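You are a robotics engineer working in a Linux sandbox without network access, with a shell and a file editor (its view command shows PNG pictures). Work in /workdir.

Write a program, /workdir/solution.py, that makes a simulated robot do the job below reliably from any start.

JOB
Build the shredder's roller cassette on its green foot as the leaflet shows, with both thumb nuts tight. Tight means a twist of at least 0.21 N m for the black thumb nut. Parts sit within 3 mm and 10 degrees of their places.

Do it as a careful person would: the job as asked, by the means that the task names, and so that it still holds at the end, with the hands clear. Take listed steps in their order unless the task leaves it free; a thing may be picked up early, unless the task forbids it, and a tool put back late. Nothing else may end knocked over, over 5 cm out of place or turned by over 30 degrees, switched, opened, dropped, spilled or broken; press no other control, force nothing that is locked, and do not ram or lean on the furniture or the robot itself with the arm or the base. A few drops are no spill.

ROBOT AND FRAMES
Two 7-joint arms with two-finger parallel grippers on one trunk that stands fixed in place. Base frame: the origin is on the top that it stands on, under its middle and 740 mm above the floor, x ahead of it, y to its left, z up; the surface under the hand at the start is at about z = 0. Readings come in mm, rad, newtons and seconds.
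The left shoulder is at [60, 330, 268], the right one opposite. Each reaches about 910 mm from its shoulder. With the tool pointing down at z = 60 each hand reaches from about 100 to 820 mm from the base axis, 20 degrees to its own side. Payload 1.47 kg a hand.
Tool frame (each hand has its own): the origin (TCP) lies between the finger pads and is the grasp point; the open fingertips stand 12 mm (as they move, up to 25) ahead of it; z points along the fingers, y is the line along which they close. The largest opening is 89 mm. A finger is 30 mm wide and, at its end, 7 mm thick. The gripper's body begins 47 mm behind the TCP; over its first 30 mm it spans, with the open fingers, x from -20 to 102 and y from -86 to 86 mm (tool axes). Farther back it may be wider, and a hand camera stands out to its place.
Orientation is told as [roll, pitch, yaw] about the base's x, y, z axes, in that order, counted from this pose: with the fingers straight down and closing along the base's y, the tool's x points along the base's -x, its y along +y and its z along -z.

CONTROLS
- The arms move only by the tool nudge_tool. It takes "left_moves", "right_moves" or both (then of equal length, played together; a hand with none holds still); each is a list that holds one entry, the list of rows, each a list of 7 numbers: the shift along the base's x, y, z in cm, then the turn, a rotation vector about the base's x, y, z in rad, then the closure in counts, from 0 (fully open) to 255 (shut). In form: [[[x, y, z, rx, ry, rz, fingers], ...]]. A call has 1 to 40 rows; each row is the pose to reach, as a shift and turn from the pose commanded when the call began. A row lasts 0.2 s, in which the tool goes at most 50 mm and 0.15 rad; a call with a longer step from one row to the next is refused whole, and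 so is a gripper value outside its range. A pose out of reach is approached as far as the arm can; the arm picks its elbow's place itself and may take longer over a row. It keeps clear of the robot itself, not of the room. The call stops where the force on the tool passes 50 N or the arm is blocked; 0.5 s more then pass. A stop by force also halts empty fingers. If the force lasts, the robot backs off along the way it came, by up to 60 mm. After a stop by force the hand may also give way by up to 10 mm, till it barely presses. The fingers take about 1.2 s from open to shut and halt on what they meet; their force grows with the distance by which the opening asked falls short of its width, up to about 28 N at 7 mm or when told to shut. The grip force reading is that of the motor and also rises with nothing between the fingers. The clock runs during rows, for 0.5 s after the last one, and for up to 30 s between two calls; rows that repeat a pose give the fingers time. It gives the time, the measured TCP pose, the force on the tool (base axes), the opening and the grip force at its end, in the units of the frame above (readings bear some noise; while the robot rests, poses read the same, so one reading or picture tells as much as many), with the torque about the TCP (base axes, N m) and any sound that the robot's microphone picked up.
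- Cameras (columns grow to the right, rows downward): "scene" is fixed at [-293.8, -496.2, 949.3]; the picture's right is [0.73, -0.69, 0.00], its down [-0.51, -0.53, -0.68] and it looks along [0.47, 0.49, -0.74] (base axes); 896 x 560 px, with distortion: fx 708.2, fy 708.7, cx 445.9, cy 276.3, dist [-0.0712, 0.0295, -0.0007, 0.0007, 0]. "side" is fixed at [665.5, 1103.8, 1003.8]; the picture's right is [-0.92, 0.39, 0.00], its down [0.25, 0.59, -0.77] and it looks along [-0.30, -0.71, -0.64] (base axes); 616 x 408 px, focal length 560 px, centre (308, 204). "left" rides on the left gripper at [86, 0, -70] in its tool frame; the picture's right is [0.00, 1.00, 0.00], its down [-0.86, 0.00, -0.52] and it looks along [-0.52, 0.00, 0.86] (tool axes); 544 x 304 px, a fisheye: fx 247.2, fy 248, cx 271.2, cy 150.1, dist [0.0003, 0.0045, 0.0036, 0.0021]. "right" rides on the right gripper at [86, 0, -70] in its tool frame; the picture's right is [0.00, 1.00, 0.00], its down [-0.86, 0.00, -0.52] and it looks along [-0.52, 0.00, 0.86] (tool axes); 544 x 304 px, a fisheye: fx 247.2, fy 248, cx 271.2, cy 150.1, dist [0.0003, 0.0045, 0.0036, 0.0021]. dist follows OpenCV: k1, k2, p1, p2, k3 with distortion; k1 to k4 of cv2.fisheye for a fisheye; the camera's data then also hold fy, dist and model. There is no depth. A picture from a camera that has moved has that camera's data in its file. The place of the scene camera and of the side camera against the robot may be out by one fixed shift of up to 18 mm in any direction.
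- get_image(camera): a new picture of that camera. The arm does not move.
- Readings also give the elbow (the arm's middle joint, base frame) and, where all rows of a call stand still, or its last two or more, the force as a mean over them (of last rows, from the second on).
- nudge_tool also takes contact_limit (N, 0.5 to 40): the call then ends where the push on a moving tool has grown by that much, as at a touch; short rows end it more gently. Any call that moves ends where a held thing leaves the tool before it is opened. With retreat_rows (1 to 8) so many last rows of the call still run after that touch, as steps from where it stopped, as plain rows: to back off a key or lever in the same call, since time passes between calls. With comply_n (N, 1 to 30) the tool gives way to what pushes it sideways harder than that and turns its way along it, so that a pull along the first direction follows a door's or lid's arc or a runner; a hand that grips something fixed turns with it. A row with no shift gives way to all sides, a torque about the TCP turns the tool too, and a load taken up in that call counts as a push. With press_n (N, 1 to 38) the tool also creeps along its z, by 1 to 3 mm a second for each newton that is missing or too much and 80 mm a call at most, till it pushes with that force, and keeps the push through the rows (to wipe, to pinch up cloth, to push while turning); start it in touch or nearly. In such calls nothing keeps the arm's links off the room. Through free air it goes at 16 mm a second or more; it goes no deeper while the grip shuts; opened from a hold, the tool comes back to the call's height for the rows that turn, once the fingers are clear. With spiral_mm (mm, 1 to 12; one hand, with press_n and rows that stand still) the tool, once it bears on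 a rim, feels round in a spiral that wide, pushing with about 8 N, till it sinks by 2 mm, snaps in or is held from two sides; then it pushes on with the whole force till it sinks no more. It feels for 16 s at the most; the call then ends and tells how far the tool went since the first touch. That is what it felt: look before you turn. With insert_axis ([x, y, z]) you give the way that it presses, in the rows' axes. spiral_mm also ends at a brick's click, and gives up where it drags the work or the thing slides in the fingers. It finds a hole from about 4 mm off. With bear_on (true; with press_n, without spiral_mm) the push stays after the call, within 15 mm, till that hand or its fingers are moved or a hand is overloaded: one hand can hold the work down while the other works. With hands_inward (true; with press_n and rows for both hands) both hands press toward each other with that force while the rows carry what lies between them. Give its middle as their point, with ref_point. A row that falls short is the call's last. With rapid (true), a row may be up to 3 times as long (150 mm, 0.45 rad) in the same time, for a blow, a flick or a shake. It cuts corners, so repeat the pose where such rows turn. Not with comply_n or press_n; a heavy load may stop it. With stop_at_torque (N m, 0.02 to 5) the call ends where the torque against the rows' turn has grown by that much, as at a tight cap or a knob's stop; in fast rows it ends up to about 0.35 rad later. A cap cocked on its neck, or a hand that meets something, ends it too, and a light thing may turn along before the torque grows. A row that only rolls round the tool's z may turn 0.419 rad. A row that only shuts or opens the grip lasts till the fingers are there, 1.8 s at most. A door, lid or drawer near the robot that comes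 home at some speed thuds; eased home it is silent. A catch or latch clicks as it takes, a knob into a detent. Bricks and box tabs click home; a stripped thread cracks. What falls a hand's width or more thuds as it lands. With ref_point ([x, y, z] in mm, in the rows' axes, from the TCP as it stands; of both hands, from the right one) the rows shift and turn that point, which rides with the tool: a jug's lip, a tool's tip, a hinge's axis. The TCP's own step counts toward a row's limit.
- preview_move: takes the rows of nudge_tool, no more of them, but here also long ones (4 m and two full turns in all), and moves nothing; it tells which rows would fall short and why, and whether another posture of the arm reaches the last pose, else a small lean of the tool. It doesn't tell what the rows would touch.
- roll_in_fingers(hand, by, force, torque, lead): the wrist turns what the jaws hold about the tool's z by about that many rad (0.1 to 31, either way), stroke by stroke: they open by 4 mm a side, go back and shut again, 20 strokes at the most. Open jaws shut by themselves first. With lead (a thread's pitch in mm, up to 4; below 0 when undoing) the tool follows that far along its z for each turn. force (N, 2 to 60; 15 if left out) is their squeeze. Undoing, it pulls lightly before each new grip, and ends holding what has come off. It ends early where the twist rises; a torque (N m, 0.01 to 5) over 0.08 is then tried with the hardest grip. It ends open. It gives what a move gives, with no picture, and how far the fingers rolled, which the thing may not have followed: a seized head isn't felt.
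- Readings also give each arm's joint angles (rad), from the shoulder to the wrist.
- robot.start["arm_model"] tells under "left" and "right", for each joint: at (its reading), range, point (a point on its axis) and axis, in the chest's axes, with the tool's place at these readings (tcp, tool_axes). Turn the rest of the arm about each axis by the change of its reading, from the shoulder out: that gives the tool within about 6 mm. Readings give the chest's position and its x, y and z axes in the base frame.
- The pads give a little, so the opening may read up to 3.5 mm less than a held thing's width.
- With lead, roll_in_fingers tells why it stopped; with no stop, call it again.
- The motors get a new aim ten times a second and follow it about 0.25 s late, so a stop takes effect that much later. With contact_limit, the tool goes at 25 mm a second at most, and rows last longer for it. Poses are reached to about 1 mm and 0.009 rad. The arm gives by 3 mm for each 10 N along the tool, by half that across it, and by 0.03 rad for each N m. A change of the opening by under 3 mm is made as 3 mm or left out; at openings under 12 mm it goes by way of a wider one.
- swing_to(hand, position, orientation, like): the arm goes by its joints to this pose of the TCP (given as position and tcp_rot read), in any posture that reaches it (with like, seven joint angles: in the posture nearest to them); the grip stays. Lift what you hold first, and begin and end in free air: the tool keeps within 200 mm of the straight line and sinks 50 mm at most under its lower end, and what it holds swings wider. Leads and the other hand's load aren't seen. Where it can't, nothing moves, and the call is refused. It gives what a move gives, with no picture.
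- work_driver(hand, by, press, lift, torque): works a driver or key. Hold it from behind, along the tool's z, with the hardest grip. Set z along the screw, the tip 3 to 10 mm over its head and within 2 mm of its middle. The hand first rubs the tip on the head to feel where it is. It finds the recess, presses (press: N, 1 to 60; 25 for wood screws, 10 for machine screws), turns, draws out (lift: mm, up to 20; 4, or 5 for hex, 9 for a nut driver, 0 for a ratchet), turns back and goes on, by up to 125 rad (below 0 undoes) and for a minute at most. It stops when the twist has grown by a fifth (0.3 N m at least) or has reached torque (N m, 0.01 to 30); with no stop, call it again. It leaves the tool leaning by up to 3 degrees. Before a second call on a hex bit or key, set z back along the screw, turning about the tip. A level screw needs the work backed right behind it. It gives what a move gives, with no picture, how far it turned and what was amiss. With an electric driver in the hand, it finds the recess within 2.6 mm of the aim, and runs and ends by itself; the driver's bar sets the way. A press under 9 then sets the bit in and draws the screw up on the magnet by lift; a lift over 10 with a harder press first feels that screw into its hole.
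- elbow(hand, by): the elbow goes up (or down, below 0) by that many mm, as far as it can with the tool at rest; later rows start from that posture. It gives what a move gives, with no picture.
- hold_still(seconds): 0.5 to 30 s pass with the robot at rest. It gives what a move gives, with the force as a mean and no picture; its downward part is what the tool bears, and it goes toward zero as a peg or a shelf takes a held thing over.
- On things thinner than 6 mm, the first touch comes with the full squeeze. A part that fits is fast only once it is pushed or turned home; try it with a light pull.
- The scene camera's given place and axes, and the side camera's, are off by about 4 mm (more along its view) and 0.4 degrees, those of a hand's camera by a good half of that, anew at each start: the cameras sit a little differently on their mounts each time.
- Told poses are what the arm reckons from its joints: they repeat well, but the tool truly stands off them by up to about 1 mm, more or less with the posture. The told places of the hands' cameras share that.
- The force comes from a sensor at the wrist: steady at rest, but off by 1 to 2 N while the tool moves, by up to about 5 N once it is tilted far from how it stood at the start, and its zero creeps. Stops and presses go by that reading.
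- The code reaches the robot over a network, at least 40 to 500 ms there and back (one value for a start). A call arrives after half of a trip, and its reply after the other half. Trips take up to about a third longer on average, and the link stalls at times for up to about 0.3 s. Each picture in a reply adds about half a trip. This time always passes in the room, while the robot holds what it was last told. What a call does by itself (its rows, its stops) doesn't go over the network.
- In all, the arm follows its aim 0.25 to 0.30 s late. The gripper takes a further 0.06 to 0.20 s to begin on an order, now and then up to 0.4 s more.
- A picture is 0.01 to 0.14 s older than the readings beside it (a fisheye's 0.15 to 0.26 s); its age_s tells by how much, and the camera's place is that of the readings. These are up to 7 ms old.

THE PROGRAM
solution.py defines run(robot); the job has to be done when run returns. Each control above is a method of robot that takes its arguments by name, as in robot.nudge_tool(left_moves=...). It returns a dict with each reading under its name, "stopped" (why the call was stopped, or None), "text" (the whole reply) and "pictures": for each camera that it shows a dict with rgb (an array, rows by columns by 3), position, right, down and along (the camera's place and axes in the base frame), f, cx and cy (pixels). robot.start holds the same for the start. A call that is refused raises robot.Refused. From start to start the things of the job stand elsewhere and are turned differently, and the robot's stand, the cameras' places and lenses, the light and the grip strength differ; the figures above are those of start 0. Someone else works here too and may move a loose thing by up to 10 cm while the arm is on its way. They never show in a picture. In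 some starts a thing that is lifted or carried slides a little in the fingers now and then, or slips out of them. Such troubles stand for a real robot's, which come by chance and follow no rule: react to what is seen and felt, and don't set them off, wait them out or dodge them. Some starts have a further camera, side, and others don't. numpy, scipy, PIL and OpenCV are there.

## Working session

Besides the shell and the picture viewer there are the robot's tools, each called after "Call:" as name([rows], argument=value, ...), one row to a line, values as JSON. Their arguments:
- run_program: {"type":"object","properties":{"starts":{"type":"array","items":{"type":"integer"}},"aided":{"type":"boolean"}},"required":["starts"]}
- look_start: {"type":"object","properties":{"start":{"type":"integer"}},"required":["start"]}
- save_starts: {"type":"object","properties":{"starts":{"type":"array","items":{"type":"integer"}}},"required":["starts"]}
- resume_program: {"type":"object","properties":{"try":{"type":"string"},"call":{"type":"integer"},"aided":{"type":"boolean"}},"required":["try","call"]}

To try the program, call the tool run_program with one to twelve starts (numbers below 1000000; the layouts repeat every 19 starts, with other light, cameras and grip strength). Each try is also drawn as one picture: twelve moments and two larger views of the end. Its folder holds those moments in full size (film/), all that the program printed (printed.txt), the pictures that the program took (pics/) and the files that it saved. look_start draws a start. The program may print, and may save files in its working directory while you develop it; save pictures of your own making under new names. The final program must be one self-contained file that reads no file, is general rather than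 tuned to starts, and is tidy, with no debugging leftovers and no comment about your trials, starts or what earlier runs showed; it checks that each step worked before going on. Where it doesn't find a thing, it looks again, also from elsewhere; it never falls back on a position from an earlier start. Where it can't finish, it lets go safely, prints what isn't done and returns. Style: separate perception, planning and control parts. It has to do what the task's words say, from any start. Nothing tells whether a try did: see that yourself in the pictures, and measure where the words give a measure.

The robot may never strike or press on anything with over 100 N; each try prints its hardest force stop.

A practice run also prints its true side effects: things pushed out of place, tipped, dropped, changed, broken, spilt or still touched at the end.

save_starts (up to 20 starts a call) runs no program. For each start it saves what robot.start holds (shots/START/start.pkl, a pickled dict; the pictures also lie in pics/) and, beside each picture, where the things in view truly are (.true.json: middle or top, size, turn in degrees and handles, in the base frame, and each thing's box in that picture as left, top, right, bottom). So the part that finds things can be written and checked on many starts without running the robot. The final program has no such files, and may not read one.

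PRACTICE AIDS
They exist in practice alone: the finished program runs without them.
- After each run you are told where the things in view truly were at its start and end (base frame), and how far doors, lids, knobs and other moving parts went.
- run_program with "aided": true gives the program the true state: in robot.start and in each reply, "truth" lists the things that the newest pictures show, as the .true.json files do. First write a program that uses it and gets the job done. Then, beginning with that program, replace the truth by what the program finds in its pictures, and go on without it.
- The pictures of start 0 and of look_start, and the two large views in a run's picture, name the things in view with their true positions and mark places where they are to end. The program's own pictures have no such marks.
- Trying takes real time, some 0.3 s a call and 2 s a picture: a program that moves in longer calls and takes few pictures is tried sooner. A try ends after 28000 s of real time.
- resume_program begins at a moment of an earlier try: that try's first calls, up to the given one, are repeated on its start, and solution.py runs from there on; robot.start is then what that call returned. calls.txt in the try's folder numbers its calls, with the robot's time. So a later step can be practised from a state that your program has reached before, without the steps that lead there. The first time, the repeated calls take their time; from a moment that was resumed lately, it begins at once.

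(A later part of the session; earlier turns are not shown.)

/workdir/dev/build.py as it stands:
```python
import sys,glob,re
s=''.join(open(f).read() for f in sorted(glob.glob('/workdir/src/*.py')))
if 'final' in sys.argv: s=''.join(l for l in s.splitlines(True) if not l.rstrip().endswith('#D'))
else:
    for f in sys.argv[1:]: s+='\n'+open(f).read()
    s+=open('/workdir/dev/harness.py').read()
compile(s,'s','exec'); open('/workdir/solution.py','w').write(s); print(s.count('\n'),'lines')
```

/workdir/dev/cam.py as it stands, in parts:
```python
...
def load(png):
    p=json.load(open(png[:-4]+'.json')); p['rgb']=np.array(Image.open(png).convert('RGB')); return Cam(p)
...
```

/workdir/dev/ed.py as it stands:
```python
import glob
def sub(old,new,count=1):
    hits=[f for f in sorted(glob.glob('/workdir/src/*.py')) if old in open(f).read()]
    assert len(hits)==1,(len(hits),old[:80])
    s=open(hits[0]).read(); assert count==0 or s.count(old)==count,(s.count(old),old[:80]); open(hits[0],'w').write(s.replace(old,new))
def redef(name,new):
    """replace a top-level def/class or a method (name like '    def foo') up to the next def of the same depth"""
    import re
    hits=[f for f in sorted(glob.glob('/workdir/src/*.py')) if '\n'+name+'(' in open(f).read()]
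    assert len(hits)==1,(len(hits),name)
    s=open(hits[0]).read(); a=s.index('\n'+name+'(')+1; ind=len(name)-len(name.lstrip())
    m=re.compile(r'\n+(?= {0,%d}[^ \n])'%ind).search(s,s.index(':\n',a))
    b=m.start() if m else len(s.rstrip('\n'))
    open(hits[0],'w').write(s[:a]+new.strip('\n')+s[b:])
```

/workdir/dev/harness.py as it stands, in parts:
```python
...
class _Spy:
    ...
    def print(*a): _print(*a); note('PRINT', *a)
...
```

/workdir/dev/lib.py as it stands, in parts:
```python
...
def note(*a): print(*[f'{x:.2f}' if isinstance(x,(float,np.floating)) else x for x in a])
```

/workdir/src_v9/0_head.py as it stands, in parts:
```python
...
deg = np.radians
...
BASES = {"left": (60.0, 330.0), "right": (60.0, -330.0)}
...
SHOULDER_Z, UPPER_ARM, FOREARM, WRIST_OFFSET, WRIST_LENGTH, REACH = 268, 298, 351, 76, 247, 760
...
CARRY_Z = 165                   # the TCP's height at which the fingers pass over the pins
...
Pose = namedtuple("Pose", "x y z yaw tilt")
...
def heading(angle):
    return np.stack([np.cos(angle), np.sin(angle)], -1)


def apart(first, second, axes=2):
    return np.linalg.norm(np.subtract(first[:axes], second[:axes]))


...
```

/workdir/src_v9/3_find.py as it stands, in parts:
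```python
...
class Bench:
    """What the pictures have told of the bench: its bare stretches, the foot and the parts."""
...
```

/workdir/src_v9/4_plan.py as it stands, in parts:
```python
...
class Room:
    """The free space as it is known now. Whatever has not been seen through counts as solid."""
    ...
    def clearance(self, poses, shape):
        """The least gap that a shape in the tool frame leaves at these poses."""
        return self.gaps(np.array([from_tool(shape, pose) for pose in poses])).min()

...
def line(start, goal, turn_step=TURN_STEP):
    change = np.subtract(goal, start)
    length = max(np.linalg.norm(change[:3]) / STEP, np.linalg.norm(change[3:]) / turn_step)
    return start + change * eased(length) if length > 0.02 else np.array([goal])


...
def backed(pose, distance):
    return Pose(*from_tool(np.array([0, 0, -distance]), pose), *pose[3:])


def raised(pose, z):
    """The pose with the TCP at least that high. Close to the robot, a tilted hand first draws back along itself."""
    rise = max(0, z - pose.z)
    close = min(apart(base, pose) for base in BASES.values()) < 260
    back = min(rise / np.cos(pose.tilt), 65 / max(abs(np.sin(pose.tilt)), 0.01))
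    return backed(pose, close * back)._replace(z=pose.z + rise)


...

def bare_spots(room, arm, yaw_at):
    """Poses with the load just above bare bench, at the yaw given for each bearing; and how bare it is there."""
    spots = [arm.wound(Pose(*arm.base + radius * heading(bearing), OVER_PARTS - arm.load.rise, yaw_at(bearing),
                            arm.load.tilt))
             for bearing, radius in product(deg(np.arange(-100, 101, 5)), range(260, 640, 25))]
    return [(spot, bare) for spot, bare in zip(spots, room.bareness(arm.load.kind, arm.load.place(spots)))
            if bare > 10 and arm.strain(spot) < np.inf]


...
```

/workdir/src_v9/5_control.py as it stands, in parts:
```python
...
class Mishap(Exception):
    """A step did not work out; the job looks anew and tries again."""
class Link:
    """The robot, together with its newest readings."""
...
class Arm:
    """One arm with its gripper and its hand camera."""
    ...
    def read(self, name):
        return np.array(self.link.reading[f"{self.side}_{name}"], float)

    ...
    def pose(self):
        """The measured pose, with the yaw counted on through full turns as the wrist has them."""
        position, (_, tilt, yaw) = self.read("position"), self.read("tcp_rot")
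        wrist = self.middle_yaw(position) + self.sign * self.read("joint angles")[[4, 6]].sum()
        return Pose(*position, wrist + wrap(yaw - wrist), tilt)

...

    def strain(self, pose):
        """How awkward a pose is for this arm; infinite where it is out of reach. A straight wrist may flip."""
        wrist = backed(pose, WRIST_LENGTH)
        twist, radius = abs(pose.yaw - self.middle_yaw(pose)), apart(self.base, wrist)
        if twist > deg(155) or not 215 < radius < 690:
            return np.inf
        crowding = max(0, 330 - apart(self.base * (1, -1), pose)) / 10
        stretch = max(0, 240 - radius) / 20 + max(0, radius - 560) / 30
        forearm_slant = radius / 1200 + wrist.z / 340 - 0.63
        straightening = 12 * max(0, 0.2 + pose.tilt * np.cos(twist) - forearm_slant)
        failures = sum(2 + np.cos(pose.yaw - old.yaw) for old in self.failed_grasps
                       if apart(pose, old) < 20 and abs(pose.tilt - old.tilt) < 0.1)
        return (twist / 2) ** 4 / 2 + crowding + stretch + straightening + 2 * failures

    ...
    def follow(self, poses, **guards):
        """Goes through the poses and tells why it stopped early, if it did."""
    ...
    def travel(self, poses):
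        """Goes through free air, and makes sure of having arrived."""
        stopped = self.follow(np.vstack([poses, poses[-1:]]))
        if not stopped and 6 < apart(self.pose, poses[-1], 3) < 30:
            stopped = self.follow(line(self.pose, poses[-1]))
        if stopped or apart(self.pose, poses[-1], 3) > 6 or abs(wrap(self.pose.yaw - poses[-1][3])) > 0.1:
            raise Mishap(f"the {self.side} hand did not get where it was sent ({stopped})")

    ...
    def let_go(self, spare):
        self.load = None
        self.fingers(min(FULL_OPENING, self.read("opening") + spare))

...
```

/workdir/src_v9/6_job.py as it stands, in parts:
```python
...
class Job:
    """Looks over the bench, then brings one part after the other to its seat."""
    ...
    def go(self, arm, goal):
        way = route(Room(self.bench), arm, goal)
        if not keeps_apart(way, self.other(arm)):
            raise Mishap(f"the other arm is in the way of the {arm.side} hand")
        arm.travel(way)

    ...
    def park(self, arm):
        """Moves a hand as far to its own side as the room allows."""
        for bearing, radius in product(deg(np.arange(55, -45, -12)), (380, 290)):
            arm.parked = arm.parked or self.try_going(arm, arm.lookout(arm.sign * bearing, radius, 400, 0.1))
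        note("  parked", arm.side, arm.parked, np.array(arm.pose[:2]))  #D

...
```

```bash
cd /workdir/dev; cat x_drop.py; grep -n "raised(arm.pose, CARRY_Z)\|backed(arm.pose, 35)\|self.go(" ../src/*.py; sed -n 18,45p ../src/6_job.py; sed -n 276,292p ../src/6_job.py
```

```text
# practice only: lets each part go once, somewhere on its way, to see how the recovery copes
_thread_on = Job.thread_on; _dropped = {}; _rng = None
def _thread(self, arm, seat):
    global _rng
    if _rng is None: _rng = np.random.default_rng(int(abs(self.link.reading['time'] * 10)))
    if _dropped.get(seat, 0) >= DROPS.get(seat.kind.name, 1): return _thread_on(self, arm, seat)
    _dropped[seat] = _dropped.get(seat, 0) + 1
    way = next(w for w in ways_to_pins(Room(self.bench), arm, pose_over(arm, seat, POST_TOP + 12)) if self.can_go(arm, w))[:40]
    k = int(_rng.integers(3, max(4, int(len(way) * UPTO) - 1)))
    rows = arm.rows(way[:k + 3]); key = next(iter(rows))
    for row in rows[key][0][k:]: row[6] = float(max(0, (FULL_OPENING - seat.kind.width - 5) / 0.349))
    self.link.call('nudge_tool', **rows); arm.parked = False
    arm.load = None; arm.opening = seat.kind.width + 5
    note('DROP', seat.kind.name, k, len(way), np.round(way[k][:3] - np.r_[arm.foot[:2], 0]))
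    raise Mishap('(practice drop)')
Job.thread_on = _thread
_note_stray = Bench.note_stray; _cases = []
def _ns(self, pictures, kind, spot):
    b = copy.copy(self); b.loose = copy.deepcopy(self.loose); b.built = list(self.built); b.clear = None; b.grid = None
    ok = _note_stray(self, pictures, kind, spot)
    note('  CASE', len(_cases), ok)
    ps = []
    for p in pictures:
        ps.append(dict(rgb=p.smooth.clip(0, 255).astype(np.uint8), **{k: getattr(p, k) for k in ('position', 'axes', 'focal', 'centre', 'fisheye', 'dist', 'usable', 'colours')}))
    _cases.append(1)
    pickle.dump(dict(pictures=ps, kind=kind.name, spot=np.array(spot), foot=self.foot, found=self.loose[-1].place if ok else None, truth=_TRUTH[0],
        loose=[(p.kind.name, p.place) for p in b.loose], built=[(p.kind.name, p.place) for p in b.built]), open(f'case{len(_cases) - 1:02d}.pkl', 'wb'))
    return ok
Bench.note_stray = _ns
_TRUTH = [None]; _look = Arm.look
def _lk(self):
    p = _look(self); _TRUTH[0] = self.link.robot.shots[-1]['truth']; return p
Arm.look = _lk
Job.screw_down = lambda self, arm, seat: None
Job.tighten = lambda self, arm, seat: (arm.let_go(10), arm.travel(line(arm.pose, raised(arm.pose, CARRY_Z))))
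DROPS, UPTO = {}, 1.0
../src/6_job.py:38:        self.go(arm, raised(goal, CARRY_Z))
../src/6_job.py:287:        clear = backed(arm.pose, 35)
../src/6_job.py:358:        self.go(arm, Pose(*home[:2], CARRY_Z + 10, yaw, 0))
../src/6_job.py:380:                    self.go(arm, above)
../src/6_job.py:413:        arm.travel(line(arm.pose, raised(arm.pose, CARRY_Z)))
../src/6_job.py:481:        arm.travel(line(arm.pose, raised(arm.pose, CARRY_Z)))

    def other(self, arm):
        return self.arms[arm is self.arms[0]]

    def fitters(self, seat):
        """The arms that can work on this seat, the active one first."""
        gauged = [arm for arm in (self.active, self.other(self.active)) if arm.gauged]
        return [arm for arm in gauged if arm.reaches(seat)] or gauged

    def can_go(self, arm, way):
        return keeps_apart(way, self.other(arm)) and arm.can_follow(way)

    def go(self, arm, goal):
        way = route(Room(self.bench), arm, goal)
        if not keeps_apart(way, self.other(arm)):
            raise Mishap(f"the other arm is in the way of the {arm.side} hand")
        arm.travel(way)

    def descend(self, arm, goal):
        """Goes above a pose and feels its way down to it."""
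        self.go(arm, raised(goal, CARRY_Z))
        if arm.feel_to(goal):
            raise Mishap(f"the {arm.side} hand met something on its way down")

    def raise_elbow(self, arm):
        """Brings an elbow that has drifted sideways back up, unless that takes it nearer to a wall."""
        now, up = arm.read("elbow")[:2], arm.elbow_at(arm.pose)
        if apart(now, up) > 80 and arm.pose.z > CARRY_Z - 10:
            raise Mishap(f"the fingers missed the {kind.name}")
        arm.load = Load(kind, arm.pose, place)
        arm.load.aside = 0

    def set_down(self, arm, taker):
        """Puts the load on a free stretch of the bench, or else right below; gives the part as it should lie there."""
        self.carry(arm, ways_to_bench(Room(self.bench), arm, taker))
        arm.feel_to(arm.pose._replace(z=-arm.load.rise - 3), 4)
        part = Part(arm.load.kind, arm.load.place(arm.pose) * (1, 1, 0, 1, 0, 0), 300, 2)
        self.bench.loose.append(part)
        arm.let_go(12)
        clear = backed(arm.pose, 35)
        arm.travel(np.vstack([line(arm.pose, clear), line(clear, raised(clear, CARRY_Z))]))
        return part

    def take(self, kind, fitters):
        """Gets a part squarely into a fitter's hand, by way of a free spot if it lies awkwardly or out of reach."""
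```

```bash
cd /workdir/dev; python3 - <<'E'
from ed import *
sub('''        crowding = max(0, 330 - apart(self.base * (1, -1), pose)) / 10
''','')
sub('''        return (twist / 2) ** 4 / 2 + crowding + stretch''','''        return (twist / 2) ** 4 / 2 + self.crowding(pose) + stretch''')
sub('''    def strain(self, pose):''','''    def crowding(self, pose):
        """How badly the hand or its wrist crowds the other arm's base at this pose."""
        gap = min(apart(self.base * (1, -1), point) for point in (pose, backed(pose, WRIST_LENGTH)))
        return max(0, 330 - gap) / 10

    def strain(self, pose):''')
sub('''def bare_spots(room, arm, yaw_at):''','''def ways_up(room, arm):
    """Ways for an empty hand up into free air. Where it is cramped, it straightens or swings aside as it rises."""
    start, top = arm.pose, raised(arm.pose, CARRY_Z)
    shifts = [np.zeros(2), *70 * heading(deg(np.arange(0, 360, 45)))]
    ends = [Pose(*top[:2] + shift, top.z, top.yaw, share * top.tilt) for shift, share in product(shifts, (1, 0.5, 0))]
    margin = min(3, room.clearance([start], arm.shape) - 1)
    for end in sorted(ends, key=lambda end: arm.crowding(end) + 6 * (end != top) + apart(end, top) / 20):
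        if end == top or room.clearance(line(start, end), arm.shape) > margin:
            yield line(start, end)


def bare_spots(room, arm, yaw_at):''')
sub('''    def raise_elbow(self, arm):''','''    def rise(self, arm):
        """Takes an empty hand up into free air by the first way that it can go."""
        way = next(filter(arm.can_follow, ways_up(Room(self.bench), arm)), None)
        if way is None:
            raise Mishap(f"the {arm.side} hand finds no way up")
        note("  rise", np.array(arm.pose), way[-1])  #D
        arm.travel(way)

    def raise_elbow(self, arm):''')
sub('''        clear = backed(arm.pose, 35)
        arm.travel(np.vstack([line(arm.pose, clear), line(clear, raised(clear, CARRY_Z))]))
''','''        self.rise(arm)
''')
sub('''        arm.let_go(10)
        arm.travel(line(arm.pose, raised(arm.pose, CARRY_Z)))
''','''        arm.let_go(10)
        self.rise(arm)
''')
E
cd ..; diff -r src src_v9 | grep -c .; cat > dev/x_probe2.py <<'E'

def _init(self, robot):
    self.link = Link(robot); self.arms = [Arm(self.link, side) for side in BASES]; self.active = self.arms[0]; self.bench = Bench()
    self.bench.clear[:, :240] = 1
Job.__init__ = _init
def _build(self):
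    arm = self.arms[0]; arm.opening = float(arm.read('opening'))
    def st(tag): print(tag, np.array(arm.pose).round(2), arm.read('joint angles'))
    clear = backed(arm.pose, 35)
    arm.follow(np.vstack([line(arm.pose, clear), line(clear, raised(clear, CARRY_Z))])); st('stuck')
    self.rise(arm); st('risen'); self.park(arm); st('parked')
Job.build = _build
Job.stand_down = lambda self: None
E
python3 dev/build.py dev/x_probe2.py
```

```text
45
2008 lines
```

Call:
resume_program(try="062_start117", call=560)

```text
start 117: the program ran to its end; ended at 1120 s after 8 calls; force stops 0; side effects: none; picture: runs/064_start117/film.png
truly, at the start (base frame, mm): cream gear middle [241.0, 199.0, 6.0], turned -145.0 degrees; cream gear middle [296.0, 406.0, 6.0], turned 98.0 degrees; black gear cover middle [359.0, -282.0, 4.0], turned -101.0 degrees; ribbed steel ring middle [287.0, 486.0, 6.0], turned -93.0 degrees; blue spacer middle [102.0, -208.0, 6.0], turned 48.0 degrees; ribbed steel ring middle [418.0, 227.0, 6.0], turned 43.0 degrees; blue spacer middle [162.0, -107.0, 6.0], turned 89.0 degrees; ribbed steel ring middle [99.0, 193.0, 6.0], turned -136.0 degrees; blue spacer middle [391.0, -133.0, 6.0], turned 28.0 degrees; ribbed steel ring middle [449.0, 395.0, 6.0], turned -78.0 degrees; blue spacer middle [163.0, 42.0, 6.0], turned -80.0 degrees; ribbed steel ring middle [607.0, 295.0, 6.0], turned -102.0 degrees; blue spacer middle [425.0, -18.0, 6.0], turned -156.0 degrees; green end plate middle [511.0, -323.0, 5.0], turned -96.0 degrees; bronze bush middle [192.0, 303.0, 9.0], turned 106.0 degrees; bronze bush middle [478.0, 19.0, 9.0], turned -37.0 degrees
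truly, at the end (base frame, mm): cream gear middle [330.0, 28.0, 24.0], turned -140.0 degrees; cream gear middle [330.0, 72.0, 24.0], turned 91.0 degrees; black gear cover middle [330.0, 50.0, 35.0], turned -90.0 degrees; ribbed steel ring middle [330.0, 28.0, 56.0], turned -138.0 degrees; blue spacer middle [330.0, 28.0, 89.0], turned 46.0 degrees; ribbed steel ring middle [330.0, 72.0, 45.0], turned 30.0 degrees; blue spacer middle [330.0, 28.0, 45.0], turned 89.0 degrees; ribbed steel ring middle [330.0, 72.0, 89.0], turned -150.0 degrees; blue spacer middle [330.0, 72.0, 78.0], turned 13.0 degrees; ribbed steel ring middle [330.0, 72.0, 67.0], turned -152.0 degrees; blue spacer middle [330.0, 72.0, 56.0], turned -64.0 degrees; ribbed steel ring middle [330.0, 28.0, 78.0], turned 102.0 degrees; blue spacer middle [330.0, 28.0, 67.0], turned -155.0 degrees; green end plate middle [330.0, 50.0, 101.0], turned -90.0 degrees; bronze bush middle [172.0, 26.0, 11.0], turned 4.0 degrees; bronze bush middle [330.0, 72.0, 106.0], turned -37.0 degrees
stuck [170.5   -9.1   46.8    4.54   0.91] [-1.05 -0.8   2.37  1.85  0.15  1.54  2.58]
risen [219.8   41.1  165.     4.54  -0.  ] [-1.08  0.67  2.21  2.59 -0.61  1.08  2.96]
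parked [277.8 640.7 399.5   4.1   0.1] [-3.02  0.6   2.42  1.93 -0.43  1.58  0.41]
The cassette is built and both thumb nuts are tight.
sim 1120 s, real 6 s, cpu 0 s, 8 calls, 0 pics
```

```bash
cd /workdir; python3 - <<'E'
import pickle,glob,numpy as np
for d in sorted(glob.glob('runs/05[017]_*')):
    try: c=pickle.load(open(d+'/shots.pkl','rb'))['calls']
    except Exception as e: continue
    o=[]
    for s in ('left','right'):
        q=np.array([x[s+'_joint angles'] for x in c])
        o.append('%s q1max %.2f q3max %.2f flipped %3d%% q5max %.2f'%(s[0],abs(q[:,0]).max(),abs(q[:,2]).max(),100*np.mean(abs(q[:,2])>1.9),abs(q[:,4]).max()))
    log=open(d+'/log.txt').read()
    print(d[5:],' | '.join(o),'prev',log.count('    preview'))
E
```

```text
050_start45 l q1max 2.59 q3max 2.68 flipped  36% q5max 1.29 | r q1max 1.11 q3max 0.94 flipped   0% q5max 0.85 prev 0
050_start51 l q1max 1.46 q3max 1.24 flipped   0% q5max 0.71 | r q1max 1.30 q3max 1.09 flipped   0% q5max 0.78 prev 0
050_start52 l q1max 1.06 q3max 1.05 flipped   0% q5max 0.90 | r q1max 1.19 q3max 1.04 flipped   0% q5max 0.50 prev 0
050_start53 l q1max 1.08 q3max 1.10 flipped   0% q5max 0.99 | r q1max 1.08 q3max 1.13 flipped   0% q5max 0.59 prev 0
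050_start54 l q1max 1.47 q3max 1.37 flipped   0% q5max 0.83 | r q1max 1.76 q3max 0.94 flipped   0% q5max 0.54 prev 0
050_start55 l q1max 1.43 q3max 2.02 flipped   0% q5max 0.59 | r q1max 1.94 q3max 2.82 flipped  37% q5max 1.14 prev 0
050_start56 l q1max 1.60 q3max 1.19 flipped   0% q5max 0.86 | r q1max 1.89 q3max 0.97 flipped   0% q5max 0.74 prev 0
050_start57 l q1max 1.29 q3max 1.39 flipped   0% q5max 1.00 | r q1max 1.36 q3max 1.41 flipped   0% q5max 0.86 prev 0
050_start58 l q1max 1.35 q3max 1.41 flipped   0% q5max 1.33 | r q1max 2.83 q3max 1.80 flipped   0% q5max 1.24 prev 0
050_start59 l q1max 1.97 q3max 1.89 flipped   0% q5max 1.43 | r q1max 1.60 q3max 0.79 flipped   0% q5max 0.56 prev 0
050_start60 l q1max 2.74 q3max 2.66 flipped  44% q5max 1.34 | r q1max 1.25 q3max 0.73 flipped   0% q5max 0.53 prev 1
050_start61 l q1max 1.79 q3max 2.33 flipped   2% q5max 0.98 | r q1max 3.00 q3max 2.36 flipped   2% q5max 1.22 prev 0
051_start62 l q1max 1.02 q3max 0.97 flipped   0% q5max 0.97 | r q1max 1.65 q3max 0.85 flipped   0% q5max 0.64 prev 0
051_start63 l q1max 1.16 q3max 1.24 flipped   0% q5max 0.76 | r q1max 0.96 q3max 0.64 flipped   0% q5max 0.48 prev 0
051_start64 l q1max 2.45 q3max 2.65 flipped  30% q5max 1.28 | r q1max 1.30 q3max 1.01 flipped   0% q5max 0.90 prev 0
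051_start65 l q1max 1.08 q3max 1.81 flipped   0% q5max 0.80 | r q1max 3.04 q3max 2.20 flipped   2% q5max 1.08 prev 0
051_start66 l q1max 1.23 q3max 1.22 flipped   0% q5max 0.86 | r q1max 1.54 q3max 1.03 flipped   0% q5max 0.62 prev 0
051_start67 l q1max 2.95 q3max 2.46 flipped  62% q5max 1.62 | r q1max 2.86 q3max 2.08 flipped   0% q5max 1.01 prev 2
051_start68 l q1max 0.72 q3max 1.19 flipped   0% q5max 0.87 | r q1max 1.70 q3max 2.21 flipped   2% q5max 1.24 prev 0
051_start69 l q1max 1.05 q3max 1.24 flipped   0% q5max 0.72 | r q1max 2.82 q3max 2.42 flipped  28% q5max 1.14 prev 0
051_start70 l q1max 0.99 q3max 0.95 flipped   0% q5max 0.66 | r q1max 1.47 q3max 1.10 flipped   0% q5max 0.77 prev 0
051_start71 l q1max 1.09 q3max 1.95 flipped   0% q5max 0.93 | r q1max 1.14 q3max 1.12 flipped   0% q5max 0.58 prev 0
051_start72 l q1max 1.08 q3max 0.82 flipped   0% q5max 0.65 | r q1max 1.54 q3max 1.10 flipped   0% q5max 0.56 prev 0
051_start73 l q1max 1.13 q3max 1.88 flipped   0% q5max 0.85 | r q1max 2.92 q3max 2.85 flipped  33% q5max 1.46 prev 2
057_start74 l q1max 1.58 q3max 2.02 flipped   1% q5max 0.53 | r q1max 1.39 q3max 0.98 flipped   0% q5max 0.86 prev 0
057_start75 l q1max 1.09 q3max 0.74 flipped   0% q5max 0.89 | r q1max 1.02 q3max 0.77 flipped   0% q5max 0.53 prev 0
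057_start76 l q1max 1.57 q3max 1.35 flipped   0% q5max 1.04 | r q1max 1.25 q3max 0.90 flipped   0% q5max 1.32 prev 0
057_start77 l q1max 1.06 q3max 0.89 flipped   0% q5max 1.02 | r q1max 1.63 q3max 1.26 flipped   0% q5max 0.77 prev 0
057_start78 l q1max 1.55 q3max 1.72 flipped   0% q5max 0.88 | r q1max 1.41 q3max 1.27 flipped   0% q5max 0.65 prev 0
057_start79 l q1max 1.28 q3max 0.97 flipped   0% q5max 0.60 | r q1max 1.05 q3max 0.78 flipped   0% q5max 0.55 prev 0
057_start80 l q1max 1.20 q3max 0.89 flipped   0% q5max 0.52 | r q1max 1.00 q3max 0.98 flipped   0% q5max 0.71 prev 0
057_start81 l q1max 1.05 q3max 1.03 flipped   0% q5max 1.14 | r q1max 1.55 q3max 1.41 flipped   0% q5max 0.63 prev 0
057_start82 l q1max 1.53 q3max 1.61 flipped   0% q5max 0.79 | r q1max 1.10 q3max 0.76 flipped   0% q5max 0.49 prev 0
057_start83 l q1max 1.30 q3max 1.64 flipped   0% q5max 0.77 | r q1max 1.55 q3max 0.82 flipped   0% q5max 0.76 prev 3
057_start84 l q1max 0.93 q3max 0.91 flipped   0% q5max 1.11 | r q1max 1.23 q3max 0.81 flipped   0% q5max 0.56 prev 0
057_start87 l q1max 1.37 q3max 0.65 flipped   0% q5max 0.54 | r q1max 1.05 q3max 1.66 flipped   0% q5max 1.25 prev 0
```

```bash
cd /workdir; cat > dev/x_d3.py <<'E'
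DROPS = {'gear': 1, 'gear cover': 1, 'ring': 0, 'spacer': 0, 'end plate': 1, 'bush': 3, 'thumb nut': 3}
UPTO = 0.9
E
python3 dev/build.py dev/x_drop.py dev/x_d3.py
```

```text
2034 lines
```

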